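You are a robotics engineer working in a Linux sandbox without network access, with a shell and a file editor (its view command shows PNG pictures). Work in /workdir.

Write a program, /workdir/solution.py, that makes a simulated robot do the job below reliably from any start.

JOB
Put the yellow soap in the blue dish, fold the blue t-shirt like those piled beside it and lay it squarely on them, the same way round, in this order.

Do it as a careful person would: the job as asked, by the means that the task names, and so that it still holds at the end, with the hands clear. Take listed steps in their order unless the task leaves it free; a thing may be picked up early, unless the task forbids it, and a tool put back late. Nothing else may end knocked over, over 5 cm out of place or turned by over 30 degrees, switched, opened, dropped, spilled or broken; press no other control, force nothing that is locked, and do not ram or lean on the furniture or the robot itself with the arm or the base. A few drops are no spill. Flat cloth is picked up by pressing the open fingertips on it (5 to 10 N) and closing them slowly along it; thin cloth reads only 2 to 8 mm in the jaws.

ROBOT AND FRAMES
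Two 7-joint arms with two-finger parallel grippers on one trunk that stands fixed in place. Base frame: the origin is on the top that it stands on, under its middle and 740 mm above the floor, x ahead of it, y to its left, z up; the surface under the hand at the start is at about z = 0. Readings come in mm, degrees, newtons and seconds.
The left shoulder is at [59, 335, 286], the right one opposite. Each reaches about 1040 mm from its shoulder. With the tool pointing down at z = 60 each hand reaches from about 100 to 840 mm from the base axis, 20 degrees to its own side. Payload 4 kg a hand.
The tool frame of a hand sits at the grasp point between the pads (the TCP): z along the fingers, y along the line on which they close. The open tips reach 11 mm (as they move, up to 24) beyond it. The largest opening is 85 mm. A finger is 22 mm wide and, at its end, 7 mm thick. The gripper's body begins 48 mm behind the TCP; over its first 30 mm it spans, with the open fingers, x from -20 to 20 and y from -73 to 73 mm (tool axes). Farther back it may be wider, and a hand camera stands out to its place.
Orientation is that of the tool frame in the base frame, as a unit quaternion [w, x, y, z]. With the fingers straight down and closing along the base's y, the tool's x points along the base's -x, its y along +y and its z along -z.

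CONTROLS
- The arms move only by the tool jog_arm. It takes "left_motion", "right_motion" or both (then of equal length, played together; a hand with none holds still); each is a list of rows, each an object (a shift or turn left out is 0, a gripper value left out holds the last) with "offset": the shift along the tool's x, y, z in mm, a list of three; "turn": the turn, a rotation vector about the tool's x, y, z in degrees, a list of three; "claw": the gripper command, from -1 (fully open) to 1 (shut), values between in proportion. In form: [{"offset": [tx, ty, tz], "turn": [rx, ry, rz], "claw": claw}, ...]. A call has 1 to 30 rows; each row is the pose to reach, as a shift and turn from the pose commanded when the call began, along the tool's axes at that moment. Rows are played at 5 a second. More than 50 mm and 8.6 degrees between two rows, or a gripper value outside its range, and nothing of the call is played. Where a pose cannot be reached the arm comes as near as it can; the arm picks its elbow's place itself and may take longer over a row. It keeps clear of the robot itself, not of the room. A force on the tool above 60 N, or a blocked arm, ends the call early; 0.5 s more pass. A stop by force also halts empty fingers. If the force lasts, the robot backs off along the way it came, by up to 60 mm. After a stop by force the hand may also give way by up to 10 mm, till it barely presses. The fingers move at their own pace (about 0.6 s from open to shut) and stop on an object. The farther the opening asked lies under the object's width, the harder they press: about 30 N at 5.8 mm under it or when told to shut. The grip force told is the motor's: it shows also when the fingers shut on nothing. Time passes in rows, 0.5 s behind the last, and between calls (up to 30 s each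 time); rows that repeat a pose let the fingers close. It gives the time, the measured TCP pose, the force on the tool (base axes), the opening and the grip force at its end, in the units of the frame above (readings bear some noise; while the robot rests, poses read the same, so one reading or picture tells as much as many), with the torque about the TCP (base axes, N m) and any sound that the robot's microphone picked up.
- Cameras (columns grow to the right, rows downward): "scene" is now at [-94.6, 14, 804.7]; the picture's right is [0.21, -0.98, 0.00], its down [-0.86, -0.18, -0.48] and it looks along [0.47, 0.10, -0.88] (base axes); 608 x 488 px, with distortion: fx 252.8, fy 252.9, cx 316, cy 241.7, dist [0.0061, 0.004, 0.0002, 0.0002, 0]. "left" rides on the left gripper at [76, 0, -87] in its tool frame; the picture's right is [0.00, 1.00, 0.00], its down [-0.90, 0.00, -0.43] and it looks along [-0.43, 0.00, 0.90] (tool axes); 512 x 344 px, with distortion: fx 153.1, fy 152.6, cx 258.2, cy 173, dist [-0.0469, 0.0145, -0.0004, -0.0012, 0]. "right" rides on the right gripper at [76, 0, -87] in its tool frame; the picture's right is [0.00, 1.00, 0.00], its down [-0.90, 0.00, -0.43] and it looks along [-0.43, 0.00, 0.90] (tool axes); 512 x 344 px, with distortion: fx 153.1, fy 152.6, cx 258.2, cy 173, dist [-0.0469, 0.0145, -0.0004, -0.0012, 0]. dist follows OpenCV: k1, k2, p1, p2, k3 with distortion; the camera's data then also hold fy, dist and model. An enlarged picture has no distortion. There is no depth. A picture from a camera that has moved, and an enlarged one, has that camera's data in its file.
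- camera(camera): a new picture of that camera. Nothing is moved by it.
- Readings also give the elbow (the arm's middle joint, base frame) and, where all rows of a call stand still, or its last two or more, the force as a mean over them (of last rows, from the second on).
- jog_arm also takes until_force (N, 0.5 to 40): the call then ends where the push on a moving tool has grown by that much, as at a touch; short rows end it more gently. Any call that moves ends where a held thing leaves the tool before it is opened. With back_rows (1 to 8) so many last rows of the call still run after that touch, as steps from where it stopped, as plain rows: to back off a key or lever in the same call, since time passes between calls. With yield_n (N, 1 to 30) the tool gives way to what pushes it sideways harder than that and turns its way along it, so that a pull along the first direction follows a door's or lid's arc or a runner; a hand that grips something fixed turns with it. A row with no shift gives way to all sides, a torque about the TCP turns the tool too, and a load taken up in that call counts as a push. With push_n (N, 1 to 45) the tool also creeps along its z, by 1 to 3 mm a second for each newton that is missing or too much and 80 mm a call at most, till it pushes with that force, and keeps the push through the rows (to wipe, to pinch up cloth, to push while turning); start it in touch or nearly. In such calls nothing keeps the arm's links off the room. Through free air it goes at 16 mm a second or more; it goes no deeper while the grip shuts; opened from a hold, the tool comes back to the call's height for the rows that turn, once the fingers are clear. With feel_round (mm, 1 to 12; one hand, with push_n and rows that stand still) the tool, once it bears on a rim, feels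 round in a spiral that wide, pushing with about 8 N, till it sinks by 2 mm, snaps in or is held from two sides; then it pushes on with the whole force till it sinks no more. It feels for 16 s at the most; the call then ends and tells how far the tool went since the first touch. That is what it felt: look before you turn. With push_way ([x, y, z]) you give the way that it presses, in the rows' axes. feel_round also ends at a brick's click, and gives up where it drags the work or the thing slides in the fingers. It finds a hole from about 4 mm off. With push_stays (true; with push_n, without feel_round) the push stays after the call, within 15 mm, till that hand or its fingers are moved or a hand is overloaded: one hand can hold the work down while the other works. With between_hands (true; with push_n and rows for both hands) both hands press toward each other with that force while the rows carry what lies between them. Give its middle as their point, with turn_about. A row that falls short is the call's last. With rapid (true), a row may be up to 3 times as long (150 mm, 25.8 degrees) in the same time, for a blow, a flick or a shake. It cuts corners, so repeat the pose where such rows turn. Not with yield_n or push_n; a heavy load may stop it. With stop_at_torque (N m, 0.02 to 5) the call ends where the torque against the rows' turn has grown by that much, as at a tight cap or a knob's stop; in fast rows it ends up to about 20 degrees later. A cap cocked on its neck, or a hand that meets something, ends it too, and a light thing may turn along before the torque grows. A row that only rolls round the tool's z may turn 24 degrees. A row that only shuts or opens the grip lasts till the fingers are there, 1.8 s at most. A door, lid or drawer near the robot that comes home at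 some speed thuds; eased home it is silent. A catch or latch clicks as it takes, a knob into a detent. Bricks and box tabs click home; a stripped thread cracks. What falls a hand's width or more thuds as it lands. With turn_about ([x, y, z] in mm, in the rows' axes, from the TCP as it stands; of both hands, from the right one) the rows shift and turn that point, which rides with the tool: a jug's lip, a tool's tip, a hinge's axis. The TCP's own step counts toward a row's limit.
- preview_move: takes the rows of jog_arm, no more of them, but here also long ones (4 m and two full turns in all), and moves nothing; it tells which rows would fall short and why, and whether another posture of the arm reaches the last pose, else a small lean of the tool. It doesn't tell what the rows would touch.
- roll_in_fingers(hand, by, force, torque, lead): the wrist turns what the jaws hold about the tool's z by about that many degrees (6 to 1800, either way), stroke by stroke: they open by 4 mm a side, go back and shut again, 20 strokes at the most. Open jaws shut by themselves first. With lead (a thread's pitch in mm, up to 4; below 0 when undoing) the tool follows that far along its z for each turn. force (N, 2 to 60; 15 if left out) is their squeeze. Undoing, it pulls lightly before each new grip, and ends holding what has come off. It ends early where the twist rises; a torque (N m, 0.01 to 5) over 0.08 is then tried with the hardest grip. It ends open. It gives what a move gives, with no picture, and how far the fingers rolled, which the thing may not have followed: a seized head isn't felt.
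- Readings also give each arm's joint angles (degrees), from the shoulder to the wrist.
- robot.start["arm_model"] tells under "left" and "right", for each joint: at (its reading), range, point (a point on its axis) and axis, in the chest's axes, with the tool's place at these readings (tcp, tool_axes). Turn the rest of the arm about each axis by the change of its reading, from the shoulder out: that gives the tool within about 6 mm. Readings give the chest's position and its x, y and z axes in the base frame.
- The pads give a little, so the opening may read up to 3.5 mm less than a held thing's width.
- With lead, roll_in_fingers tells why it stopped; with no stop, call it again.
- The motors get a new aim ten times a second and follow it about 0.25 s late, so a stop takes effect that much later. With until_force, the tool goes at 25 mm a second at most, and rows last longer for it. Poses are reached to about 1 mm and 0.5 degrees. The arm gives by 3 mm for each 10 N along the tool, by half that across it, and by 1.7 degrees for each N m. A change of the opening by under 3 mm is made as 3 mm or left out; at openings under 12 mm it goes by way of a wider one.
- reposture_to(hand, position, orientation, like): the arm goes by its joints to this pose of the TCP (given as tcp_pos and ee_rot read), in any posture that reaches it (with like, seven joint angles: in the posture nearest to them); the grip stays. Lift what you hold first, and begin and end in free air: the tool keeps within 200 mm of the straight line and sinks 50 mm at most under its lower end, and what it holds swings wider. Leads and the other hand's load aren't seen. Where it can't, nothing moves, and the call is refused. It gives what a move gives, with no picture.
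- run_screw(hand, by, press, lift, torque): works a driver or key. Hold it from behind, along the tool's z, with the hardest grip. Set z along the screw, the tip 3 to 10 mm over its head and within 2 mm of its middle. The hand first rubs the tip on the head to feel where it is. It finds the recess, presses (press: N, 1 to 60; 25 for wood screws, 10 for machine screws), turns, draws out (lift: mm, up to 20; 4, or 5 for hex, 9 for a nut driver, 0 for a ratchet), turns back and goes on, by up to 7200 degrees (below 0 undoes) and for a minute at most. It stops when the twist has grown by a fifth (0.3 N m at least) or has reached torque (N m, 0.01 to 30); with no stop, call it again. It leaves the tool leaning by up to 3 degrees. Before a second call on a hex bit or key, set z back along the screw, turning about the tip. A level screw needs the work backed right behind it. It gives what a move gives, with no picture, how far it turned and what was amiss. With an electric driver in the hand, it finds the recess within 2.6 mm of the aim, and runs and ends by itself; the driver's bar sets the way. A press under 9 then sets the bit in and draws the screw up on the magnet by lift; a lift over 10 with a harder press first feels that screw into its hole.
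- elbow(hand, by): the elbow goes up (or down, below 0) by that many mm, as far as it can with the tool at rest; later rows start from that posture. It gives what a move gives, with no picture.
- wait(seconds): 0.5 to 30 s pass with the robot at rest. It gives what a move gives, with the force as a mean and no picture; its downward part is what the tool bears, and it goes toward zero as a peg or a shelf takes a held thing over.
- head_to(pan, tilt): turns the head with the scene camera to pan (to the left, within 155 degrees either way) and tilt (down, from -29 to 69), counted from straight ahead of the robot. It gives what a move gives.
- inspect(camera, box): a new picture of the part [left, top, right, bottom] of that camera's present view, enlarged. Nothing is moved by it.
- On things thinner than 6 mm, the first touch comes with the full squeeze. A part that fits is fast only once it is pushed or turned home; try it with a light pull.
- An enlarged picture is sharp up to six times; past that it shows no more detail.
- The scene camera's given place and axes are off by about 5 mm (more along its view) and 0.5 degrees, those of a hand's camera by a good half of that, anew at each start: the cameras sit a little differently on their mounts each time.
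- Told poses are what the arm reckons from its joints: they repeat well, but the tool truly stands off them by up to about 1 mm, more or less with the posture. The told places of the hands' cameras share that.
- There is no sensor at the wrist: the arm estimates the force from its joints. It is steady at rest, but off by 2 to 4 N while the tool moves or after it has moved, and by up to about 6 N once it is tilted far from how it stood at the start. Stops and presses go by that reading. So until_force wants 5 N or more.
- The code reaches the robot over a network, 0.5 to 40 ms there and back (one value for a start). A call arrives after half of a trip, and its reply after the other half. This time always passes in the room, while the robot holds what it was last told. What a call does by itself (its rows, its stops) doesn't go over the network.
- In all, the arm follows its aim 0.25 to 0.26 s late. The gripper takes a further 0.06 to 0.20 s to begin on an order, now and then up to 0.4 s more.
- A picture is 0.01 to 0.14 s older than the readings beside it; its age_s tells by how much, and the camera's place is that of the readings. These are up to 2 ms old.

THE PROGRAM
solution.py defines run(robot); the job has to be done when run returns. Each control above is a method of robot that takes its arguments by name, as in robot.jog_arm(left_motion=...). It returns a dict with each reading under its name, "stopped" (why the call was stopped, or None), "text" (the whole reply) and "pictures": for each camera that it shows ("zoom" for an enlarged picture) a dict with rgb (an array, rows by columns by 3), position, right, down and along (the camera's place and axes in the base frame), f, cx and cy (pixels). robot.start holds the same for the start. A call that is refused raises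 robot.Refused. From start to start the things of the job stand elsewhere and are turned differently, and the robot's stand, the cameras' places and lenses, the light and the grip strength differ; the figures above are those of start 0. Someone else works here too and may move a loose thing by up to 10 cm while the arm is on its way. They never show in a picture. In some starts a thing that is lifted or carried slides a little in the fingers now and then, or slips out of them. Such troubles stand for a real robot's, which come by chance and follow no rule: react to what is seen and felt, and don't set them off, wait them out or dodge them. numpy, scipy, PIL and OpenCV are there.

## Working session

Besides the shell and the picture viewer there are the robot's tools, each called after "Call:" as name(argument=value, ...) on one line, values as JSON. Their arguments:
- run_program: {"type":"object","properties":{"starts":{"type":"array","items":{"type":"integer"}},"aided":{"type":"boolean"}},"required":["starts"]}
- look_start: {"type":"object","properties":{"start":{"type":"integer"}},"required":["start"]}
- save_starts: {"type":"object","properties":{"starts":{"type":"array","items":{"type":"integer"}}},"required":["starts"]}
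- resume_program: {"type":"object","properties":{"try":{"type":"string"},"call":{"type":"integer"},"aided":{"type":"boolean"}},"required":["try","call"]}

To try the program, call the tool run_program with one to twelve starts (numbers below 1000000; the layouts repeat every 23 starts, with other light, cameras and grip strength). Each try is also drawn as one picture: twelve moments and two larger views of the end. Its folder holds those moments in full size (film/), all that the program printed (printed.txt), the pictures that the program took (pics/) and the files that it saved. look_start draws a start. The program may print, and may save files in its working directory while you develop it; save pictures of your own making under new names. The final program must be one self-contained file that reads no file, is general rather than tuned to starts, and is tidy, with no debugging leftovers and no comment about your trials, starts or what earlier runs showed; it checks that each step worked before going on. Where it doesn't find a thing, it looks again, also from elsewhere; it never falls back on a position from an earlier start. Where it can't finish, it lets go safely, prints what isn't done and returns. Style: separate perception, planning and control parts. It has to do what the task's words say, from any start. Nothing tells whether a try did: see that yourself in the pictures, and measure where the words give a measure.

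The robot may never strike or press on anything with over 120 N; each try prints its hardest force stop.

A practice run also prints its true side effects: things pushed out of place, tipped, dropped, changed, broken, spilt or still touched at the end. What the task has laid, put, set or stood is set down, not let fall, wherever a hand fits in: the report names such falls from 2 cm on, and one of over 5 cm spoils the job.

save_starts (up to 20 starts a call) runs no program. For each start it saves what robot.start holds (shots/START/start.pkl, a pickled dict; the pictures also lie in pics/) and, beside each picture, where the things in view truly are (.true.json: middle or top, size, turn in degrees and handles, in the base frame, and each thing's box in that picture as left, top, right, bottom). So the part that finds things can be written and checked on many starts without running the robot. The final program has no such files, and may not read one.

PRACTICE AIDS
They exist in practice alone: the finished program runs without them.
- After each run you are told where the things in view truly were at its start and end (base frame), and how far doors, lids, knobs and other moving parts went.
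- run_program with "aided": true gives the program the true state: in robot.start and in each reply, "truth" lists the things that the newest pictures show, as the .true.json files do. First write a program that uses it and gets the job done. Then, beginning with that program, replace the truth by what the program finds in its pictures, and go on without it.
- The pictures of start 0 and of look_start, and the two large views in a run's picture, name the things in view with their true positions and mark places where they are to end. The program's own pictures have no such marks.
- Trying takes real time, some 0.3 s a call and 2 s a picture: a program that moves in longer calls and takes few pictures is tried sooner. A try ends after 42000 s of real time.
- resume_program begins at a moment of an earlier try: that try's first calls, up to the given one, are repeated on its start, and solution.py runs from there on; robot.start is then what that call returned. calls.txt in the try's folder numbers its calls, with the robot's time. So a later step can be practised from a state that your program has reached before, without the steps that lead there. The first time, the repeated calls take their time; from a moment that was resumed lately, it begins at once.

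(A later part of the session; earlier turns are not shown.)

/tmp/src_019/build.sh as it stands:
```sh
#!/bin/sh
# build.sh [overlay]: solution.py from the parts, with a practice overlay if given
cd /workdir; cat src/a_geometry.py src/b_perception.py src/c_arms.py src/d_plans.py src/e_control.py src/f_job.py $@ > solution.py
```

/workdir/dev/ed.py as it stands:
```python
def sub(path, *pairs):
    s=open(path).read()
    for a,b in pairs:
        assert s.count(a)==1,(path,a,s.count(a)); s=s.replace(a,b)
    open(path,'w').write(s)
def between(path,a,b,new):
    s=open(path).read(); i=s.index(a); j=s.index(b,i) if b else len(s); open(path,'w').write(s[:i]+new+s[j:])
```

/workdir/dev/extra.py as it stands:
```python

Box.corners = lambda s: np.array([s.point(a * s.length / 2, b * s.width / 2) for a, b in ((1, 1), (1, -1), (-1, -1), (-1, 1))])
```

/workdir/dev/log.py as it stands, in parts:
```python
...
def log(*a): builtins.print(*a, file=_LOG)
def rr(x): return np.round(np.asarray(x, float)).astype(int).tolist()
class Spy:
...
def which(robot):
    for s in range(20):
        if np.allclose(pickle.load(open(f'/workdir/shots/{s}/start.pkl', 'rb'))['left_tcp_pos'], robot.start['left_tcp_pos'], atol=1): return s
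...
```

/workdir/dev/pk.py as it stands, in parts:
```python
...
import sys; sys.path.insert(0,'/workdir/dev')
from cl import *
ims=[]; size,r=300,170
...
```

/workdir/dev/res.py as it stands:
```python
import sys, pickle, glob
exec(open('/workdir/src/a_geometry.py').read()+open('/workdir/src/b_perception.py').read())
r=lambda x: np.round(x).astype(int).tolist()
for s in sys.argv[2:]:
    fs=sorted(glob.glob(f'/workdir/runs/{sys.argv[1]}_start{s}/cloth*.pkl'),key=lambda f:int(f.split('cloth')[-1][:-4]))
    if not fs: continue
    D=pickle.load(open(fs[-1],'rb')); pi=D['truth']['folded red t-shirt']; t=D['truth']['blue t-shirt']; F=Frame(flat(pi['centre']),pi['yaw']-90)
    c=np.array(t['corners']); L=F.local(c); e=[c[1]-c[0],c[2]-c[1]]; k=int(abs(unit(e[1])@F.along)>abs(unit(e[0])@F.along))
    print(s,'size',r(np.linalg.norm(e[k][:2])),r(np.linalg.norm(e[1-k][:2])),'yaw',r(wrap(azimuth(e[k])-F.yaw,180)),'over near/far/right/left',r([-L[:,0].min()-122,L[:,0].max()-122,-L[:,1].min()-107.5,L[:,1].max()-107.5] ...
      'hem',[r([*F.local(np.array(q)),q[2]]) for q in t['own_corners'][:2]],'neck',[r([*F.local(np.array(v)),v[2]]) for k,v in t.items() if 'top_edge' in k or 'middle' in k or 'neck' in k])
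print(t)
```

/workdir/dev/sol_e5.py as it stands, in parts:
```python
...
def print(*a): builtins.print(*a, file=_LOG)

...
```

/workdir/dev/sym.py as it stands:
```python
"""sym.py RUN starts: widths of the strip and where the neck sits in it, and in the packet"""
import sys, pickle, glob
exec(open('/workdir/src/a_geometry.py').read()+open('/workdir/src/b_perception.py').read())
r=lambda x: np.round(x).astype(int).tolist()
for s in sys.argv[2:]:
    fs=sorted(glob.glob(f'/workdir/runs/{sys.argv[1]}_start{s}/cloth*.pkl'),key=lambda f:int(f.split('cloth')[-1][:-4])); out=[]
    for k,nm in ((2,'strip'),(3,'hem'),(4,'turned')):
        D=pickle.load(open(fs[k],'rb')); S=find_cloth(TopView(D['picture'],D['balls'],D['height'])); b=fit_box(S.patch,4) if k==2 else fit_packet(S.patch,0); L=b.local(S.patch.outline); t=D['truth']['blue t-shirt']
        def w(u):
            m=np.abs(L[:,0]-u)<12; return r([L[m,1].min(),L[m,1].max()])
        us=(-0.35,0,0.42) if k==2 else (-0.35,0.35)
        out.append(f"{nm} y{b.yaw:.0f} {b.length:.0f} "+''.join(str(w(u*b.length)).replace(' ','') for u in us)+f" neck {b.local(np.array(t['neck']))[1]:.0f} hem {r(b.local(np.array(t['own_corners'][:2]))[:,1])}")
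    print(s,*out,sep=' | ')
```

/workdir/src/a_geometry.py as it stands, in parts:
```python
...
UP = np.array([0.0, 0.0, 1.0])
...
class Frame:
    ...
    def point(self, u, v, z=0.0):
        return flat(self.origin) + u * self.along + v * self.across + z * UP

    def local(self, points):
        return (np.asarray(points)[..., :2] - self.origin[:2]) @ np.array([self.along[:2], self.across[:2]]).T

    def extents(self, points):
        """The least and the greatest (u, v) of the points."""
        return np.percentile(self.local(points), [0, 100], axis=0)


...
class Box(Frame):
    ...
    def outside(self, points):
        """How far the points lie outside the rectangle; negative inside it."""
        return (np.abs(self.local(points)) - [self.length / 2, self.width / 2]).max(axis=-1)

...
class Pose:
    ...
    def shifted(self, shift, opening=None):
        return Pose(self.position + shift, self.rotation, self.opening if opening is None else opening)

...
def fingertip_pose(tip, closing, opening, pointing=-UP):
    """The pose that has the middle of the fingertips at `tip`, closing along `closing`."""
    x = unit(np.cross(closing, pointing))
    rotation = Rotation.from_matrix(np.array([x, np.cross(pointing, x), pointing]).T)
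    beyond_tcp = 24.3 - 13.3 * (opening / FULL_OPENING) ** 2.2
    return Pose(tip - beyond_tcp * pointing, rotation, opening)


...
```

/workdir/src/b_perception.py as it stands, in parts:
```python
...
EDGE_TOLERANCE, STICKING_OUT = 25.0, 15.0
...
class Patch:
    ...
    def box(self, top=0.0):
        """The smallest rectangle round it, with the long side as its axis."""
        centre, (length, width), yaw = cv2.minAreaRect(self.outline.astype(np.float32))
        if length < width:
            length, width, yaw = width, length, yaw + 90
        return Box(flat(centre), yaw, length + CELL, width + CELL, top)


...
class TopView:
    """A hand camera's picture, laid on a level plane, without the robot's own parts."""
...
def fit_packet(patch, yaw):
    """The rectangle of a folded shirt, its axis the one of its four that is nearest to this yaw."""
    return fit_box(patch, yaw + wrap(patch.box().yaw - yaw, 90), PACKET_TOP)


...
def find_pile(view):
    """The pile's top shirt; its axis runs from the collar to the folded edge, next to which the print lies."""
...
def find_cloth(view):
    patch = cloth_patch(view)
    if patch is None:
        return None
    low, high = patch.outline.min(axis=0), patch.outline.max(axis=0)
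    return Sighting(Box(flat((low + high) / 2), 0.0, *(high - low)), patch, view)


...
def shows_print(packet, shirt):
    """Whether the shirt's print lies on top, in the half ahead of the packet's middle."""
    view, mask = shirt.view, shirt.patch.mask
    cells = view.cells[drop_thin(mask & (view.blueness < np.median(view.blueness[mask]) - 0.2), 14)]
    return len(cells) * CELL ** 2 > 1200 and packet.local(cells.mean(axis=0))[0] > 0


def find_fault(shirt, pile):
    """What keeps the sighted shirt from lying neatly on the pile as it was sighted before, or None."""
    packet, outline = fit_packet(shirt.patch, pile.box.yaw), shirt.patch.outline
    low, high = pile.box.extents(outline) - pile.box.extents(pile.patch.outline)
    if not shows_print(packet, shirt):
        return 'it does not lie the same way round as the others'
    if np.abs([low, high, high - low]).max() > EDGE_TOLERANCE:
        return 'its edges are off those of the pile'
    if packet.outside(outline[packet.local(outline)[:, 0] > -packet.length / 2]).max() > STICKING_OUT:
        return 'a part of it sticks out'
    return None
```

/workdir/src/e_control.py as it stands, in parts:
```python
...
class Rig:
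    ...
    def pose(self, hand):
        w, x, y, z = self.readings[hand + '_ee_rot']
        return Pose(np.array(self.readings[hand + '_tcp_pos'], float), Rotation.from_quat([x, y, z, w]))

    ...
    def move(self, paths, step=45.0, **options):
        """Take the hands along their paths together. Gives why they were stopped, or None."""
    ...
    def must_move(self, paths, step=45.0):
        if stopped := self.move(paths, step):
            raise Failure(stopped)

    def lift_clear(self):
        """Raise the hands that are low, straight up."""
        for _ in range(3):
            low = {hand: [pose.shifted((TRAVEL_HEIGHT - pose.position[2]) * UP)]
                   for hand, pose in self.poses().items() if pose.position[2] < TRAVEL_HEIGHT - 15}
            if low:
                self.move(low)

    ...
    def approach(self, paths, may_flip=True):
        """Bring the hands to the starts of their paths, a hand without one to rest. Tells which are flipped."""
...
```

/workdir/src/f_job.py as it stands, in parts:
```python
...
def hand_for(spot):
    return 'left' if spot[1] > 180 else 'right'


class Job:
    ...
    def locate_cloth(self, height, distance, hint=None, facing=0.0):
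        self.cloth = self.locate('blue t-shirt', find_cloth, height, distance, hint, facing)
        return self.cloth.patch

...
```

```bash
cd /workdir; cat > dev/chk2.py <<'EOF'
"""chk2.py RUN starts: find_fault on the saved pictures (works for unaided runs too)"""
import sys, glob, json, pickle
sys.path.insert(0,'/workdir/dev')
exec(open('/workdir/src/a_geometry.py').read()+open('/workdir/src/b_perception.py').read()+open('/workdir/dev/extra.py').read())
r=lambda x: np.round(x).astype(int).tolist()
def load(f):
    p=json.load(open(f[:-3]+'json')); p['rgb']=cv2.imread(f)[:,:,::-1].copy(); return p
def last_views(run,s):
    fs=[f for f in sorted(glob.glob(f'/workdir/runs/{run}_start{s}/pics/*.png')) if f.endswith(('left.png','right.png')) and '/000_' not in f]
    shirt=find_cloth(TopView(load(fs[-1]),[],57))
    for f in fs[::-1][1:]:
        pile=find_pile(TopView(load(f),[],31))
        if pile and pile.patch.whole: return shirt,pile
if __name__=='__main__':
  for s in sys.argv[2:]:
    shirt,pile=last_views(sys.argv[1],s); b=fit_packet(shirt.patch,pile.box.yaw); o=shirt.patch.outline
    E=pile.box.extents(pile.patch.outline); low,high=pile.box.extents(o)-E
    print(s,'pile',r(E[1]-E[0]),'low',r(low),'high',r(high),'size',r(high-low),'yaw',r(b.yaw-pile.box.yaw),'stick',r(b.outside(o[b.local(o)[:,0]>-b.length/2]).max()),find_fault(shirt,pile))
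EOF
python dev/chk2.py 019 0 1 2 3 6 8 9 10 11 13 14 19
src/build.sh dev/log.py dev/o_plain.py; mkdir -p /tmp/f; cd /tmp/f; for n in 0 7 14; do python /workdir/dev/fake3.py $n; grep -A8 Traceback log.txt; done
```

```text
0 pile [233, 215] low [-15, 4] high [15, -5] size [30, -8] yaw 1 stick 6 its edges are off those of the pile
1 pile [234, 213] low [-5, 7] high [12, 4] size [17, -3] yaw -1 stick 4 None
2 pile [236, 212] low [-7, -14] high [5, -4] size [12, 10] yaw 3 stick 6 None
3 pile [235, 212] low [-8, -7] high [7, -5] size [15, 2] yaw 3 stick 11 None
6 pile [241, 215] low [-1, 0] high [14, 2] size [15, 3] yaw -1 stick 4 None
8 pile [239, 218] low [-9, -6] high [14, -2] size [23, 4] yaw 1 stick 7 None
9 pile [236, 214] low [-6, 0] high [16, 4] size [22, 4] yaw -3 stick 4 None
10 pile [233, 214] low [-10, -9] high [17, 16] size [27, 25] yaw 0 stick 8 its edges are off those of the pile
11 pile [237, 216] low [-7, -5] high [17, 5] size [23, 10] yaw 2 stick 14 None
13 pile [233, 209] low [-6, -1] high [10, 6] size [16, 7] yaw -4 stick 4 None
14 pile [233, 213] low [-5, 2] high [13, 5] size [19, 3] yaw -2 stick 6 None
19 pile [237, 216] low [-10, -7] high [17, -3] size [27, 4] yaw 4 stick 12 its edges are off those of the pile
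0 time 294 [108, 139, 178, 216, 272] calls 96 repostures 30 cpu 6 back (-61, 93) wide (726, 89) low (219, 85) ['call 32 gap 192 limit 1', 'call 33 gap 192 limit 1', 'call 63 gap 15 limit 2']
7 time 276 [101, 135, 175, 204, 257] calls 93 repostures 28 cpu 6 back (-95, 7) wide (696, 42) low (219, 83) ['call 63 gap 78 limit 3']
14 time 293 [107, 138, 177, 215, 271] calls 96 repostures 30 cpu 6 back (-53, 93) wide (751, 89) low (219, 85) ['call 32 gap 193 limit 1', 'call 33 gap 193 limit 1', 'call 63 gap 14 limit 2']
```

```bash
cd /workdir; sed -i "s#^from cl import \*#from cl import *#" dev/pk.py; python dev/sym.py 019 0 1 2 3 6 8 9 10 11 13 14 19; python dev/pk.py 019 5 0 1 2 3 6 8 9 10 11 13 14 19
```

```text
0 | strip y4 486 [-97,99][-98,98][-95,94] neck 9 hem [15, -21] | hem y5 238 [-98,102][-101,102] neck 2 hem [26, -23] | turned y-4 236 [-101,102][-100,94] neck -4 hem [-25, 15]
1 | strip y4 485 [-99,96][-99,99][-95,94] neck 6 hem [25, -16] | hem y6 237 [-97,96][-100,99] neck 8 hem [30, -20] | turned y-4 235 [-98,100][-94,95] neck -8 hem [-29, 19]
2 | strip y4 486 [-102,100][-101,100][-98,98] neck 14 hem [24, -20] | hem y4 241 [-98,99][-102,102] neck 10 hem [22, -25] | turned y-3 240 [-101,102][-98,91] neck -7 hem [-19, 23]
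3 | strip y5 487 [-101,99][-102,101][-97,98] neck 17 hem [23, -20] | hem y3 235 [-102,99][-101,105] neck 18 hem [31, -28] | turned y-3 239 [-100,102][-97,98] neck -18 hem [-29, 27]
6 | strip y3 485 [-99,100][-102,100][-99,99] neck 0 hem [22, -23] | hem y3 242 [-99,98][-102,103] neck -0 hem [25, -30] | turned y-4 240 [-100,101][-94,94] neck -3 hem [-26, 19]
8 | strip y5 487 [-99,100][-100,99][-98,99] neck 4 hem [27, -25] | hem y5 236 [-105,105][-105,106] neck 15 hem [20, -45] | turned y-5 238 [-104,103][-104,102] neck -24 hem [-26, 29]
9 | strip y8 484 [-101,101][-103,101][-100,101] neck 5 hem [26, -25] | hem y8 234 [-95,102][-105,105] neck 3 hem [41, -27] | turned y-4 236 [-102,104][-101,94] neck -10 hem [-39, 16]
10 | strip y4 485 [-105,103][-105,104][-99,102] neck 13 hem [32, -20] | hem y3 234 [-107,102][-107,106] neck 13 hem [36, -40] | turned y-4 236 [-105,108][-102,102] neck -14 hem [-35, 33]
11 | strip y3 487 [-101,102][-103,102][-98,100] neck 3 hem [28, -21] | hem y3 237 [-106,105][-107,107] neck 10 hem [28, -63] | turned y-4 238 [-103,105][-104,105] neck -14 hem [-28, 54]
13 | strip y3 488 [-100,98][-100,99][-94,97] neck 2 hem [21, -9] | hem y2 228 [-96,97][-98,102] neck 1 hem [21, -25] | turned y-3 238 [-99,99][-96,94] neck -6 hem [-24, 17]
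14 | strip y4 488 [-102,100][-102,101][-101,101] neck 9 hem [24, -26] | hem y5 240 [-100,101][-104,103] neck 11 hem [28, -32] | turned y-4 239 [-101,101][-101,98] neck -8 hem [-25, 33]
19 | strip y5 488 [-106,104][-104,103][-100,98] neck 13 hem [23, -23] | hem y5 237 [-106,106][-107,108] neck 15 hem [21, -55] | turned y-5 238 [-104,105][-106,103] neck -17 hem [-22, 47]
```

View /workdir/dev/m.png

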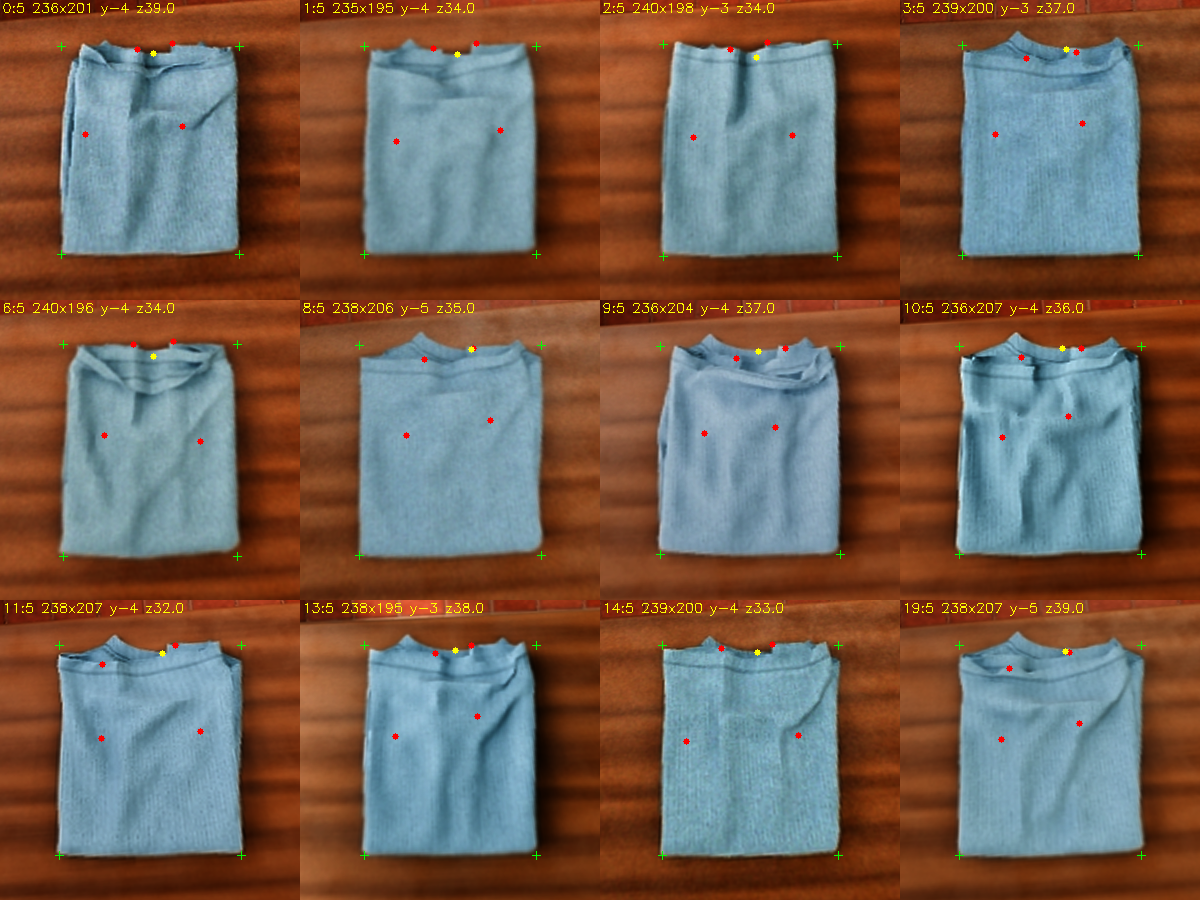

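```bash
cd /workdir; python - <<'EOF'
import sys; sys.path.insert(0,'/workdir/dev')
from ed import sub, between
between('/workdir/src/b_perception.py','def find_fault(',None,'''def find_fault(shirt, pile):
    """What keeps the sighted shirt from lying neatly on the pile as it was sighted before, or None."""
    packet, outline = fit_packet(shirt.patch, pile.box.yaw), shirt.patch.outline
    if not shows_print(packet, shirt):
        return 'it does not lie the same way round as the others'
    if max(abs(packet.length - pile.box.length), abs(packet.width - pile.box.width)) > EDGE_TOLERANCE:
        return 'its size is not that of the others'
    if np.abs(pile.box.extents(outline) - pile.box.extents(pile.patch.outline)).max() > EDGE_TOLERANCE:
        return 'its edges are off those of the pile'
    without_collar = outline[packet.local(outline)[:, 0] > -packet.length / 2]
    return 'a part of it sticks out' if packet.outside(without_collar).max() > STICKING_OUT else None
''')
sub('/workdir/dev/chk2.py',("'size',r(high-low)","'size',r(high-low),'fit',r([b.length,b.width]),r([b.length-pile.box.length,b.width-pile.box.width])"))
EOF
python dev/chk2.py 019 0 1 2 3 6 8 9 10 11 13 14 19
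cat > dev/o_v6.py <<'EOF'
V = {}
_init = Job.__init__
def init(self, robot): _init(self, robot); V['job'] = self
Job.__init__ = init
def pat(job, spots, force):
    rig, pile = job.rig, job.pile; hand = hand_for(pile.origin)
    poses = [fingertip_pose(pile.point(u, 0, pile.top + 45), pile.across, w) for u, w in spots]
    flipped = rig.approach({hand: [poses[0].shifted(60 * UP)] + poses})
    for p in poses:
        p = p.flipped() if flipped[hand] else p
        rig.must_move({hand: [p.shifted(15 * UP), p]}, 30.0)
        rig.move({hand: [p] * 12}, push_n=force)
        log('PAT', rr(rig.pose(hand).position - p.position))
        rig.must_move({hand: [p.shifted(15 * UP)]}, 20.0)
    rig.lift_clear()
    job.locate_cloth(pile.top + 16, 330, pile.origin, facing=None)
_ps = Job.pile_shirt
def pile_shirt(self):
    try: _ps(self)
    except Failure as e: log('FAULT', e); raise
    if V['k'] in (1, 3, 10, 12, 16, 18): pat(self, [(95, 85), (55, 85), (0, 85)], 10)
Job.pile_shirt = pile_shirt
_run = run
def run(robot):
    V['k'] = which(robot)
    try: _run(Spy(robot))
    except Exception: log(traceback.format_exc())
EOF
src/build.sh dev/log.py dev/o_v6.py; cd /tmp/f; for n in 1; do python /workdir/dev/fake3.py $n; grep -A8 'Traceback\|PAT\|FAULT' log.txt | cut -c1-200 | head -30; done
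```

```text
0 pile [233, 215] low [-15, 4] high [15, -5] size [30, -8] fit [246, 200] [17, -10] yaw 1 stick 6 None
1 pile [234, 213] low [-5, 7] high [12, 4] size [17, -3] fit [236, 202] [5, -6] yaw -1 stick 4 None
2 pile [236, 212] low [-7, -14] high [5, -4] size [12, 10] fit [238, 210] [5, 2] yaw 3 stick 6 None
3 pile [235, 212] low [-8, -7] high [7, -5] size [15, 2] fit [239, 199] [8, -8] yaw 3 stick 11 None
6 pile [241, 215] low [-1, 0] high [14, 2] size [15, 3] fit [243, 211] [7, 0] yaw -1 stick 4 None
8 pile [239, 218] low [-9, -6] high [14, -2] size [23, 4] fit [248, 213] [13, 1] yaw 1 stick 7 None
9 pile [236, 214] low [-6, 0] high [16, 4] size [22, 4] fit [247, 210] [14, 0] yaw -3 stick 4 None
10 pile [233, 214] low [-10, -9] high [17, 16] size [27, 25] fit [252, 227] [20, 16] yaw 0 stick 8 None
11 pile [237, 216] low [-7, -5] high [17, 5] size [23, 10] fit [249, 207] [15, -4] yaw 2 stick 14 None
13 pile [233, 209] low [-6, -1] high [10, 6] size [16, 7] fit [240, 207] [11, 2] yaw -4 stick 4 None
14 pile [233, 213] low [-5, 2] high [13, 5] size [19, 3] fit [240, 206] [10, -2] yaw -2 stick 6 None
19 pile [237, 216] low [-10, -7] high [17, -3] size [27, 4] fit [249, 205] [15, -6] yaw 4 stick 12 None
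1 time 309 [100, 131, 170, 208, 263] calls 107 repostures 30 cpu 6 back (-50, 2) wide (754, 87) low (219, 83) ['call 30 gap 192 limit 1', 'call 31 gap 192 limit 1', 'call 61 gap 14 limit 2']
PAT [0, 0, 0]
111 jog t=289.5 real=6 L[324, 558, 112] F[0, 0, 0] w=85.0 g=0.0 E182 
112 jog t=290.6 real=6 L[285, 552, 97] F[0, 0, 0] w=85.0 g=0.0 E182 
113 jog t=293.5 real=6 L[285, 552, 97] F[0, 0, 0] w=85.0 g=0.0 E182 push_n 
PAT [0, 0, 0]
114 jog t=294.2 real=6 L[285, 552, 112] F[0, 0, 0] w=85.0 g=0.0 E182 
115 jog t=295.3 real=6 L[230, 544, 97] F[0, 0, 0] w=85.0 g=0.0 E182 
116 jog t=298.2 real=6 L[230, 544, 97] F[0, 0, 0] w=85.0 g=0.0 E182 push_n 
PAT [0, 0, 0]
117 jog t=298.9 real=6 L[230, 544, 112] F[0, 0, 0] w=85.0 g=0.0 E182 
118 jog t=301.4 real=6 L[202, 509, 300] F[0, 0, 0] w=85.0 g=0.0 E182 
119 rep t=304.1 real=6 L[202, 509, 300] F[0, 0, 0] w=85.0 g=0.0 E182 
SEEN blue t-shirt [228, 546] [0, 260, 246] truth {'centre': [301, 69, 2], 'corners': [[155, 334, 3], [193, -213, 3], [573, -94, 3], [547, 269, 2]], 'top_z': 7, 'own_corners': [[547, 269, 2], [573, -94
121 jog t=306.8 real=6 L[392, 431, 233] F[0, 0, 0] w=85.0 g=0.0 E182 
122 rep t=309.5 real=6 L[392, 431, 233] F[0, 0, 0] w=85.0 g=0.0 E182 
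```

Call:
run_program(starts=[1,3,4,5,7,10,12,15,16,17,18,19], aided=true)

```text
start 1: the program ran to its end; ended at 353 s after 121 calls; force stops 0; side effects: none; picture: runs/020_start1/film.png
truly, at the start (base frame, mm): yellow soap middle [456.0, 457.0, 15.0], turned 105.0 degrees; stain soap dish top [495.0, 570.0, 4.0], turned 90.0 degrees; blue t-shirt middle [301.0, 69.0, 2.0], its own corners (two of the hem, then the upper outer ends) [[547.0, 269.0, 2.0], [573.0, -94.0, 3.0], [193.0, -213.0, 3.0], [155.0, 334.0, 3.0]], the middle of its top edge [78.0, 54.0, 2.0], 100% lying open; blue dish middle [495.0, 570.0, 11.0], turned 90.0 degrees; folded red t-shirt middle [231.0, 545.0, 31.0], turned 98.0 degrees; folded white t-shirt middle [228.0, 548.0, 10.0], turned 96.0 degrees
truly, at the end (base frame, mm): yellow soap middle [495.0, 572.0, 19.0], turned 180.0 degrees; stain soap dish top [494.0, 570.0, 4.0], turned 90.0 degrees; blue t-shirt middle [242.0, 549.0, 54.0], its own corners (two of the hem, then the upper outer ends) [[147.0, 461.0, 48.0], [148.0, 594.0, 46.0], [193.0, 505.0, 63.0], [182.0, 567.0, 56.0]], the middle of its top edge [116.0, 539.0, 43.0], 29% lying open; folded red t-shirt middle [231.0, 545.0, 31.0], turned 98.0 degrees; blue dish middle [494.0, 570.0, 11.0], turned 90.0 degrees; folded white t-shirt middle [228.0, 548.0, 10.0], turned 96.0 degrees

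start 3: the program ran to its end; ended at 343 s after 128 calls; force stops 0; side effects: none; picture: runs/020_start3/film.png
truly, at the start (base frame, mm): yellow soap middle [528.0, 432.0, 15.0], turned 123.0 degrees; stain soap dish top [495.0, 570.0, 4.0], turned 90.0 degrees; blue t-shirt middle [301.0, 69.0, 2.0], its own corners (two of the hem, then the upper outer ends) [[547.0, 269.0, 2.0], [573.0, -94.0, 3.0], [193.0, -213.0, 3.0], [155.0, 334.0, 3.0]], the middle of its top edge [78.0, 54.0, 2.0], 100% lying open; blue dish middle [495.0, 570.0, 11.0], turned 90.0 degrees; folded red t-shirt middle [265.0, 534.0, 31.0], turned 68.0 degrees; folded white t-shirt middle [269.0, 538.0, 10.0], turned 66.0 degrees
truly, at the end (base frame, mm): yellow soap middle [492.0, 570.0, 19.0], turned 180.0 degrees; stain soap dish top [493.0, 570.0, 4.0], turned 90.0 degrees; blue t-shirt middle [277.0, 529.0, 55.0], its own corners (two of the hem, then the upper outer ends) [[159.0, 514.0, 46.0], [219.0, 615.0, 48.0], [213.0, 523.0, 70.0], [239.0, 579.0, 54.0]], the middle of its top edge [158.0, 580.0, 43.0], 29% lying open; folded red t-shirt middle [265.0, 534.0, 31.0], turned 68.0 degrees; folded white t-shirt middle [269.0, 538.0, 10.0], turned 66.0 degrees; blue dish middle [493.0, 570.0, 11.0], turned 90.0 degrees

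start 4: the program ran to its end; ended at 319 s after 108 calls; force stops 0; side effects: none; picture: runs/020_start4/film.png
truly, at the start (base frame, mm): yellow soap middle [401.0, 341.0, 15.0], turned 95.0 degrees; stain soap dish top [495.0, 570.0, 4.0], turned 90.0 degrees; blue t-shirt middle [301.0, 69.0, 2.0], its own corners (two of the hem, then the upper outer ends) [[547.0, 270.0, 2.0], [573.0, -94.0, 3.0], [194.0, -213.0, 3.0], [155.0, 334.0, 3.0]], the middle of its top edge [78.0, 54.0, 2.0], 100% lying open; blue dish middle [495.0, 570.0, 11.0], turned 90.0 degrees; folded red t-shirt middle [231.0, 537.0, 31.0], turned 82.0 degrees; folded white t-shirt middle [234.0, 552.0, 10.0], turned 79.0 degrees
truly, at the end (base frame, mm): yellow soap middle [502.0, 567.0, 19.0], turned -179.0 degrees; stain soap dish top [498.0, 570.0, 4.0], turned 90.0 degrees; blue t-shirt middle [239.0, 539.0, 56.0], its own corners (two of the hem, then the upper outer ends) [[129.0, 500.0, 48.0], [173.0, 623.0, 49.0], [184.0, 522.0, 55.0], [196.0, 563.0, 46.0]], the middle of its top edge [111.0, 568.0, 38.0], 29% lying open; folded red t-shirt middle [231.0, 537.0, 31.0], turned 82.0 degrees; blue dish middle [498.0, 570.0, 11.0], turned 90.0 degrees; folded white t-shirt middle [234.0, 552.0, 10.0], turned 79.0 degrees

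start 5: the program ran to its end; ended at 317 s after 109 calls; force stops 0; side effects: none; picture: runs/020_start5/film.png
truly, at the start (base frame, mm): yellow soap middle [496.0, 413.0, 15.0], turned 75.0 degrees; stain soap dish top [495.0, 570.0, 4.0], turned 90.0 degrees; blue t-shirt middle [301.0, 69.0, 2.0], its own corners (two of the hem, then the upper outer ends) [[547.0, 270.0, 2.0], [573.0, -94.0, 3.0], [194.0, -213.0, 3.0], [155.0, 334.0, 3.0]], the middle of its top edge [78.0, 54.0, 2.0], 100% lying open; folded red t-shirt middle [248.0, 542.0, 31.0], turned 122.0 degrees; blue dish middle [495.0, 570.0, 11.0], turned 90.0 degrees; folded white t-shirt middle [246.0, 550.0, 10.0], turned 119.0 degrees
truly, at the end (base frame, mm): yellow soap middle [495.0, 569.0, 19.0], turned -180.0 degrees; stain soap dish top [495.0, 570.0, 4.0], turned 90.0 degrees; blue t-shirt middle [275.0, 550.0, 56.0], its own corners (two of the hem, then the upper outer ends) [[210.0, 441.0, 51.0], [167.0, 532.0, 46.0], [261.0, 485.0, 68.0], [208.0, 597.0, 57.0]], the middle of its top edge [188.0, 462.0, 43.0], 26% lying open; folded red t-shirt middle [248.0, 542.0, 31.0], turned 122.0 degrees; blue dish middle [495.0, 570.0, 11.0], turned 90.0 degrees; folded white t-shirt middle [246.0, 550.0, 10.0], turned 119.0 degrees
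Not done: laying the t-shirt squarely on the pile (its edges are off those of the pile).

start 7: the program ran to its end; ended at 311 s after 110 calls; force stops 0; side effects: none; picture: runs/020_start7/film.png
truly, at the start (base frame, mm): yellow soap middle [417.0, 294.0, 15.0], turned 83.0 degrees; stain soap dish top [495.0, 470.0, 4.0], turned 90.0 degrees; blue t-shirt middle [301.0, -31.0, 2.0], its own corners (two of the hem, then the upper outer ends) [[547.0, 169.0, 2.0], [573.0, -194.0, 3.0], [193.0, -313.0, 3.0], [155.0, 234.0, 3.0]], the middle of its top edge [78.0, -46.0, 2.0], 100% lying open; blue dish middle [495.0, 470.0, 11.0], turned 90.0 degrees; folded red t-shirt middle [263.0, 469.0, 31.0], turned 83.0 degrees; folded white t-shirt middle [266.0, 483.0, 10.0], turned 81.0 degrees
truly, at the end (base frame, mm): yellow soap middle [494.0, 468.0, 19.0], turned -180.0 degrees; stain soap dish top [495.0, 470.0, 4.0], turned 90.0 degrees; blue t-shirt middle [271.0, 467.0, 55.0], its own corners (two of the hem, then the upper outer ends) [[172.0, 388.0, 43.0], [189.0, 539.0, 45.0], [218.0, 431.0, 47.0], [213.0, 502.0, 61.0]], the middle of its top edge [148.0, 487.0, 43.0], 29% lying open; folded red t-shirt middle [263.0, 469.0, 31.0], turned 83.0 degrees; blue dish middle [495.0, 470.0, 11.0], turned 90.0 degrees; folded white t-shirt middle [266.0, 483.0, 10.0], turned 81.0 degrees

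start 10: the program ran to its end; ended at 365 s after 123 calls; force stops 0; side effects: none; picture: runs/020_start10/film.png
truly, at the start (base frame, mm): yellow soap middle [436.0, 415.0, 15.0], turned 83.0 degrees; stain soap dish top [495.0, 570.0, 4.0], turned 90.0 degrees; blue t-shirt middle [301.0, 69.0, 2.0], its own corners (two of the hem, then the upper outer ends) [[547.0, 270.0, 2.0], [573.0, -94.0, 3.0], [194.0, -213.0, 3.0], [155.0, 334.0, 3.0]], the middle of its top edge [78.0, 54.0, 2.0], 100% lying open; blue dish middle [495.0, 570.0, 11.0], turned 90.0 degrees; folded red t-shirt middle [210.0, 531.0, 31.0], turned 91.0 degrees; folded white t-shirt middle [212.0, 539.0, 10.0], turned 88.0 degrees
truly, at the end (base frame, mm): yellow soap middle [501.0, 569.0, 19.0], turned -179.0 degrees; stain soap dish top [498.0, 570.0, 4.0], turned 90.0 degrees; blue t-shirt middle [221.0, 536.0, 54.0], its own corners (two of the hem, then the upper outer ends) [[125.0, 460.0, 47.0], [138.0, 594.0, 45.0], [167.0, 506.0, 52.0], [160.0, 556.0, 48.0]], the middle of its top edge [85.0, 545.0, 37.0], 30% lying open; blue dish middle [498.0, 570.0, 11.0], turned 90.0 degrees; folded red t-shirt middle [210.0, 531.0, 31.0], turned 91.0 degrees; folded white t-shirt middle [212.0, 539.0, 10.0], turned 88.0 degrees

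start 12: the program ran to its end; ended at 348 s after 120 calls; force stops 0; side effects: none; picture: runs/020_start12/film.png
truly, at the start (base frame, mm): yellow soap middle [507.0, 430.0, 15.0], turned 118.0 degrees; stain soap dish top [495.0, 570.0, 4.0], turned 90.0 degrees; blue t-shirt middle [301.0, 69.0, 2.0], its own corners (two of the hem, then the upper outer ends) [[547.0, 269.0, 2.0], [573.0, -94.0, 3.0], [193.0, -213.0, 3.0], [155.0, 334.0, 3.0]], the middle of its top edge [78.0, 54.0, 2.0], 100% lying open; blue dish middle [495.0, 570.0, 11.0], turned 90.0 degrees; folded red t-shirt middle [243.0, 542.0, 31.0], turned 67.0 degrees; folded white t-shirt middle [248.0, 545.0, 10.0], turned 65.0 degrees
truly, at the end (base frame, mm): yellow soap middle [492.0, 571.0, 19.0], turned -180.0 degrees; stain soap dish top [494.0, 570.0, 4.0], turned 90.0 degrees; blue t-shirt middle [255.0, 531.0, 54.0], its own corners (two of the hem, then the upper outer ends) [[117.0, 501.0, 46.0], [182.0, 622.0, 46.0], [204.0, 526.0, 53.0], [234.0, 552.0, 48.0]], the middle of its top edge [142.0, 589.0, 43.0], 29% lying open; folded red t-shirt middle [243.0, 542.0, 31.0], turned 67.0 degrees; blue dish middle [494.0, 570.0, 11.0], turned 90.0 degrees; folded white t-shirt middle [248.0, 545.0, 10.0], turned 65.0 degrees

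start 15: the program ran to its end; ended at 295 s after 106 calls; force stops 0; side effects: none; picture: runs/020_start15/film.png
truly, at the start (base frame, mm): yellow soap middle [362.0, 315.0, 15.0], turned 124.0 degrees; stain soap dish top [495.0, 570.0, 4.0], turned 90.0 degrees; blue t-shirt middle [301.0, 69.0, 2.0], its own corners (two of the hem, then the upper outer ends) [[547.0, 269.0, 2.0], [573.0, -94.0, 3.0], [193.0, -213.0, 3.0], [155.0, 334.0, 3.0]], the middle of its top edge [78.0, 54.0, 2.0], 100% lying open; blue dish middle [495.0, 570.0, 11.0], turned 90.0 degrees; folded red t-shirt middle [268.0, 560.0, 31.0], turned 70.0 degrees; folded white t-shirt middle [272.0, 565.0, 10.0], turned 67.0 degrees
truly, at the end (base frame, mm): yellow soap middle [489.0, 573.0, 19.0], turned 180.0 degrees; stain soap dish top [492.0, 570.0, 4.0], turned 90.0 degrees; blue t-shirt middle [275.0, 552.0, 56.0], its own corners (two of the hem, then the upper outer ends) [[149.0, 526.0, 49.0], [215.0, 653.0, 45.0], [203.0, 545.0, 62.0], [261.0, 597.0, 46.0]], the middle of its top edge [153.0, 597.0, 42.0], 29% lying open; folded red t-shirt middle [268.0, 560.0, 31.0], turned 70.0 degrees; blue dish middle [492.0, 570.0, 11.0], turned 90.0 degrees; folded white t-shirt middle [272.0, 565.0, 10.0], turned 67.0 degrees

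start 16: the program ran to its end; ended at 354 s after 120 calls; force stops 0; side effects: none; picture: runs/020_start16/film.png
truly, at the start (base frame, mm): yellow soap middle [478.0, 393.0, 15.0], turned 86.0 degrees; stain soap dish top [495.0, 570.0, 4.0], turned 90.0 degrees; blue t-shirt middle [301.0, 69.0, 2.0], its own corners (two of the hem, then the upper outer ends) [[547.0, 269.0, 2.0], [573.0, -94.0, 3.0], [193.0, -213.0, 3.0], [155.0, 334.0, 3.0]], the middle of its top edge [78.0, 54.0, 2.0], 100% lying open; blue dish middle [495.0, 570.0, 11.0], turned 90.0 degrees; folded red t-shirt middle [227.0, 518.0, 31.0], turned 84.0 degrees; folded white t-shirt middle [230.0, 531.0, 10.0], turned 81.0 degrees
truly, at the end (base frame, mm): yellow soap middle [491.0, 569.0, 19.0], turned -180.0 degrees; stain soap dish top [495.0, 570.0, 4.0], turned 90.0 degrees; blue t-shirt middle [249.0, 506.0, 56.0], its own corners (two of the hem, then the upper outer ends) [[141.0, 465.0, 49.0], [157.0, 569.0, 47.0], [178.0, 481.0, 65.0], [223.0, 554.0, 53.0]], the middle of its top edge [117.0, 500.0, 43.0], 27% lying open; folded red t-shirt middle [227.0, 518.0, 31.0], turned 84.0 degrees; blue dish middle [495.0, 570.0, 11.0], turned 90.0 degrees; folded white t-shirt middle [230.0, 531.0, 10.0], turned 81.0 degrees

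start 17: the program ran to its end; ended at 309 s after 106 calls; force stops 0; side effects: none; picture: runs/020_start17/film.png
truly, at the start (base frame, mm): yellow soap middle [522.0, 422.0, 15.0], turned 103.0 degrees; stain soap dish top [495.0, 570.0, 4.0], turned 90.0 degrees; blue t-shirt middle [301.0, 69.0, 2.0], its own corners (two of the hem, then the upper outer ends) [[547.0, 269.0, 2.0], [573.0, -94.0, 3.0], [193.0, -213.0, 3.0], [155.0, 334.0, 3.0]], the middle of its top edge [78.0, 54.0, 2.0], 100% lying open; blue dish middle [495.0, 570.0, 11.0], turned 90.0 degrees; folded red t-shirt middle [247.0, 552.0, 31.0], turned 113.0 degrees; folded white t-shirt middle [244.0, 558.0, 10.0], turned 111.0 degrees
truly, at the end (base frame, mm): yellow soap middle [496.0, 571.0, 19.0], turned -180.0 degrees; stain soap dish top [495.0, 570.0, 4.0], turned 90.0 degrees; blue t-shirt middle [265.0, 561.0, 54.0], its own corners (two of the hem, then the upper outer ends) [[183.0, 444.0, 47.0], [160.0, 567.0, 46.0], [249.0, 501.0, 56.0], [210.0, 579.0, 50.0]], the middle of its top edge [152.0, 504.0, 43.0], 28% lying open; folded red t-shirt middle [247.0, 552.0, 31.0], turned 113.0 degrees; blue dish middle [495.0, 570.0, 11.0], turned 90.0 degrees; folded white t-shirt middle [244.0, 558.0, 10.0], turned 111.0 degrees

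start 18: the program ran to its end; ended at 350 s after 121 calls; force stops 0; side effects: none; picture: runs/020_start18/film.png
truly, at the start (base frame, mm): yellow soap middle [520.0, 395.0, 15.0], turned 102.0 degrees; stain soap dish top [495.0, 570.0, 4.0], turned 90.0 degrees; blue t-shirt middle [301.0, 69.0, 2.0], its own corners (two of the hem, then the upper outer ends) [[547.0, 270.0, 2.0], [573.0, -94.0, 3.0], [194.0, -213.0, 3.0], [155.0, 334.0, 3.0]], the middle of its top edge [78.0, 54.0, 2.0], 100% lying open; blue dish middle [495.0, 570.0, 11.0], turned 90.0 degrees; folded red t-shirt middle [238.0, 541.0, 31.0], turned 101.0 degrees; folded white t-shirt middle [235.0, 543.0, 10.0], turned 99.0 degrees
truly, at the end (base frame, mm): yellow soap middle [493.0, 571.0, 19.0], turned 180.0 degrees; stain soap dish top [494.0, 570.0, 4.0], turned 90.0 degrees; blue t-shirt middle [250.0, 534.0, 54.0], its own corners (two of the hem, then the upper outer ends) [[153.0, 448.0, 49.0], [140.0, 596.0, 45.0], [201.0, 495.0, 54.0], [209.0, 550.0, 47.0]], the middle of its top edge [125.0, 500.0, 42.0], 30% lying open; folded red t-shirt middle [238.0, 542.0, 31.0], turned 101.0 degrees; blue dish middle [494.0, 570.0, 11.0], turned 90.0 degrees; folded white t-shirt middle [235.0, 543.0, 10.0], turned 99.0 degrees

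start 19: the program ran to its end; ended at 314 s after 108 calls; force stops 0; side effects: none; picture: runs/020_start19/film.png
truly, at the start (base frame, mm): yellow soap middle [530.0, 360.0, 15.0], turned 65.0 degrees; stain soap dish top [495.0, 570.0, 4.0], turned 90.0 degrees; blue t-shirt middle [301.0, 69.0, 2.0], its own corners (two of the hem, then the upper outer ends) [[547.0, 270.0, 2.0], [573.0, -94.0, 3.0], [194.0, -213.0, 3.0], [155.0, 334.0, 3.0]], the middle of its top edge [78.0, 54.0, 2.0], 100% lying open; blue dish middle [495.0, 570.0, 11.0], turned 90.0 degrees; folded red t-shirt middle [248.0, 544.0, 31.0], turned 105.0 degrees; folded white t-shirt middle [246.0, 546.0, 10.0], turned 103.0 degrees
truly, at the end (base frame, mm): yellow soap middle [489.0, 569.0, 19.0], turned 180.0 degrees; stain soap dish top [492.0, 570.0, 4.0], turned 90.0 degrees; blue t-shirt middle [273.0, 543.0, 57.0], its own corners (two of the hem, then the upper outer ends) [[206.0, 462.0, 43.0], [176.0, 580.0, 44.0], [221.0, 493.0, 68.0], [213.0, 569.0, 54.0]], the middle of its top edge [149.0, 503.0, 43.0], 28% lying open; folded red t-shirt middle [248.0, 544.0, 31.0], turned 105.0 degrees; blue dish middle [492.0, 570.0, 11.0], turned 90.0 degrees; folded white t-shirt middle [246.0, 546.0, 10.0], turned 103.0 degrees
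```

```bash
cd /workdir; S="1 3 4 5 7 10 12 15 16 17 18 19"; python dev/res.py 020 $S | head -12; python dev/chk2.py 020 $S; python dev/sym.py 020 $S; grep -h "PAT\|FAULT\|Traceback" runs/020_start*/log.txt | tr '\n' ' '; python dev/cl.py 020 4 380 170 6 $S
```

```text
1 size 220 215 yaw 1 over near/far/right/left [-14, 0, -6, 5] top 74.0 hem [[-95, -71, 48], [-75, 60, 46]] neck [[-115, 10, 43]]
3 size 222 197 yaw 1 over near/far/right/left [-14, 2, -4, -1] top 76.0 hem [[-91, -58, 46], [-73, 58, 48]] neck [[-116, 3, 43]]
4 size 222 195 yaw 1 over near/far/right/left [-4, -11, -7, 8] top 77.0 hem [[-96, -51, 48], [-69, 77, 49]] neck [[-123, 14, 38]]
5 size 231 179 yaw 8 over near/far/right/left [-24, 23, 10, -16] top 82.0 hem [[-86, -66, 51], [-74, 34, 46]] neck [[-93, -36, 43]]
7 size 219 194 yaw 3 over near/far/right/left [-11, -9, -1, -8] top 76.0 hem [[-80, -91, 43], [-82, 60, 45]] neck [[-116, 4, 43]]
10 size 219 213 yaw 1 over near/far/right/left [-12, -5, -10, 8] top 79.0 hem [[-86, -70, 47], [-71, 64, 45]] neck [[-125, 16, 37]]
12 size 219 189 yaw 0 over near/far/right/left [-17, -8, -7, -9] top 80.0 hem [[-100, -87, 46], [-87, 50, 46]] neck [[-111, 4, 43]]
15 size 220 182 yaw 4 over near/far/right/left [-9, -12, 2, -7] top 85.0 hem [[-100, -73, 49], [-82, 69, 45]] neck [[-121, -5, 42]]
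16 size 224 188 yaw 1 over near/far/right/left [-19, -1, -2, -21] top 89.0 hem [[-80, -62, 49], [-75, 43, 47]] neck [[-108, -29, 43]]
17 size 226 201 yaw 3 over near/far/right/left [-18, 9, -4, -8] top 80.0 hem [[-101, -74, 47], [-74, 48, 46]] neck [[-106, -7, 43]]
18 size 221 217 yaw 5 over near/far/right/left [-10, -1, 15, -13] top 83.0 hem [[-101, -76, 49], [-86, 72, 45]] neck [[-119, -20, 42]]
19 size 230 207 yaw 6 over near/far/right/left [-32, 16, 9, -17] top 88.0 hem [[-62, -68, 43], [-60, 53, 44]] neck [[-106, -14, 43]]
1 pile [235, 213] low [-3, -2] high [10, 11] size [13, 13] fit [238, 216] [7, 9] yaw -1 stick 5 None
3 pile [235, 211] low [-4, -6] high [14, 6] size [18, 12] fit [241, 212] [10, 5] yaw -2 stick 8 None
4 pile [235, 213] low [-3, -3] high [5, 12] size [9, 15] fit [237, 218] [5, 11] yaw 0 stick 5 None
5 pile [236, 217] low [2, -13] high [31, -14] size [28, 0] fit [237, 201] [3, -10] yaw 8 stick 3 its edges are off those of the pile
7 pile [233, 212] low [-9, -12] high [10, 6] size [19, 18] fit [242, 219] [12, 11] yaw 2 stick 7 None
10 pile [235, 214] low [-6, -5] high [15, 15] size [21, 20] fit [251, 222] [18, 11] yaw 2 stick 9 None
12 pile [238, 215] low [-7, -13] high [15, 4] size [22, 17] fit [247, 224] [12, 12] yaw 0 stick 5 None
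15 pile [235, 210] low [-9, -11] high [4, 2] size [14, 13] fit [236, 212] [5, 6] yaw 1 stick 5 None
16 pile [239, 217] low [-4, -8] high [19, -11] size [23, -2] fit [246, 208] [10, -4] yaw 1 stick 5 None
17 pile [238, 216] low [-1, -11] high [18, -1] size [19, 10] fit [239, 214] [4, 3] yaw 4 stick 4 None
18 pile [239, 216] low [-8, -20] high [9, 0] size [18, 20] fit [242, 222] [7, 11] yaw 5 stick 11 None
19 pile [237, 215] low [5, -12] high [21, -6] size [16, 6] fit [243, 213] [9, 2] yaw 2 stick 6 None
1 | strip y3 483 [-107,108][-103,102][-97,97] neck 6 hem [20, -22] | hem y3 238 [-106,105][-104,107] neck 4 hem [29, -29] | turned y-4 236 [-105,102][-106,104] neck -5 hem [-30, 24]
3 | strip y3 489 [-107,107][-105,104][-102,99] neck 6 hem [22, -28] | hem y5 237 [-103,106][-105,107] neck 5 hem [33, -26] | turned y-5 237 [-104,103][-106,101] neck -4 hem [-29, 20]
4 | strip y3 488 [-105,109][-105,104][-102,103] neck 5 hem [25, -27] | hem y4 234 [-106,103][-106,109] neck 3 hem [21, -54] | turned y-4 236 [-106,104][-106,101] neck -3 hem [-19, 45]
5 | strip y4 482 [-94,94][-97,97][-93,95] neck 13 hem [9, -20] | hem y4 235 [-97,98][-101,101] neck 17 hem [9, -32] | turned y-3 237 [-99,100][-95,92] neck -18 hem [-10, 25]
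7 | strip y5 494 [-108,109][-107,106][-106,103] neck -3 hem [32, -25] | hem y6 243 [-110,110][-110,109] neck -6 hem [44, -27] | turned y-3 240 [-107,109][-108,107] neck 7 hem [-42, 21]
10 | strip y3 484 [-107,109][-106,104][-102,99] neck 5 hem [23, -27] | hem y5 235 [-105,102][-106,108] neck 4 hem [31, -37] | turned y-5 235 [-105,105][-101,102] neck -4 hem [-30, 26]
12 | strip y4 488 [-105,112][-105,102][-104,103] neck -6 hem [31, -26] | hem y4 246 [-109,107][-106,105] neck -7 hem [27, -39] | turned y-6 246 [-104,105][-107,101] neck -2 hem [-34, 21]
15 | strip y3 484 [-99,103][-101,100][-99,99] neck -5 hem [20, -26] | hem y2 240 [-99,99][-104,104] neck -11 hem [27, -28] | turned y-4 238 [-103,104][-102,98] neck 1 hem [-38, 14]
16 | strip y3 486 [-104,103][-103,101][-99,101] neck 13 hem [29, -27] | hem y5 236 [-99,103][-103,103] neck 11 hem [34, -33] | turned y-4 236 [-101,102][-103,96] neck -13 hem [-33, 26]
17 | strip y3 487 [-104,106][-105,102][-99,101] neck -5 hem [24, -27] | hem y3 242 [-101,103][-105,106] neck -5 hem [27, -35] | turned y-5 242 [-104,104][-99,96] neck 1 hem [-30, 22]
18 | strip y4 483 [-103,111][-104,100][-100,101] neck -3 hem [26, -29] | hem y3 242 [-105,108][-107,106] neck -5 hem [25, -45] | turned y-5 242 [-104,106][-104,101] neck -5 hem [-34, 25]
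19 | strip y4 488 [-105,106][-104,103][-102,103] neck 9 hem [22, -33] | hem y5 239 [-103,105][-105,107] neck 7 hem [35, -44] | turned y-5 240 [-104,103][-104,101] neck -8 hem [-32, 31]
PAT [1, 1, -37] PAT [0, -1, -36] PAT [0, 0, -36] PAT [0, 0, -35] PAT [0, 0, -35] PAT [1, 1, -27] PAT [0, 0, -32] PAT [0, -1, -31] PAT [0, 0, -34] PAT [0, -1, -19] PAT [0, 0, -18] PAT [0, 0, -18] PAT [1, 0, -35] PAT [0, 0, -35] PAT [0, 0, -36] PAT [-1, 1, -31] PAT [0, 0, -29] PAT [0, 0, -30] FAULT its edges are off those of the pile 
```

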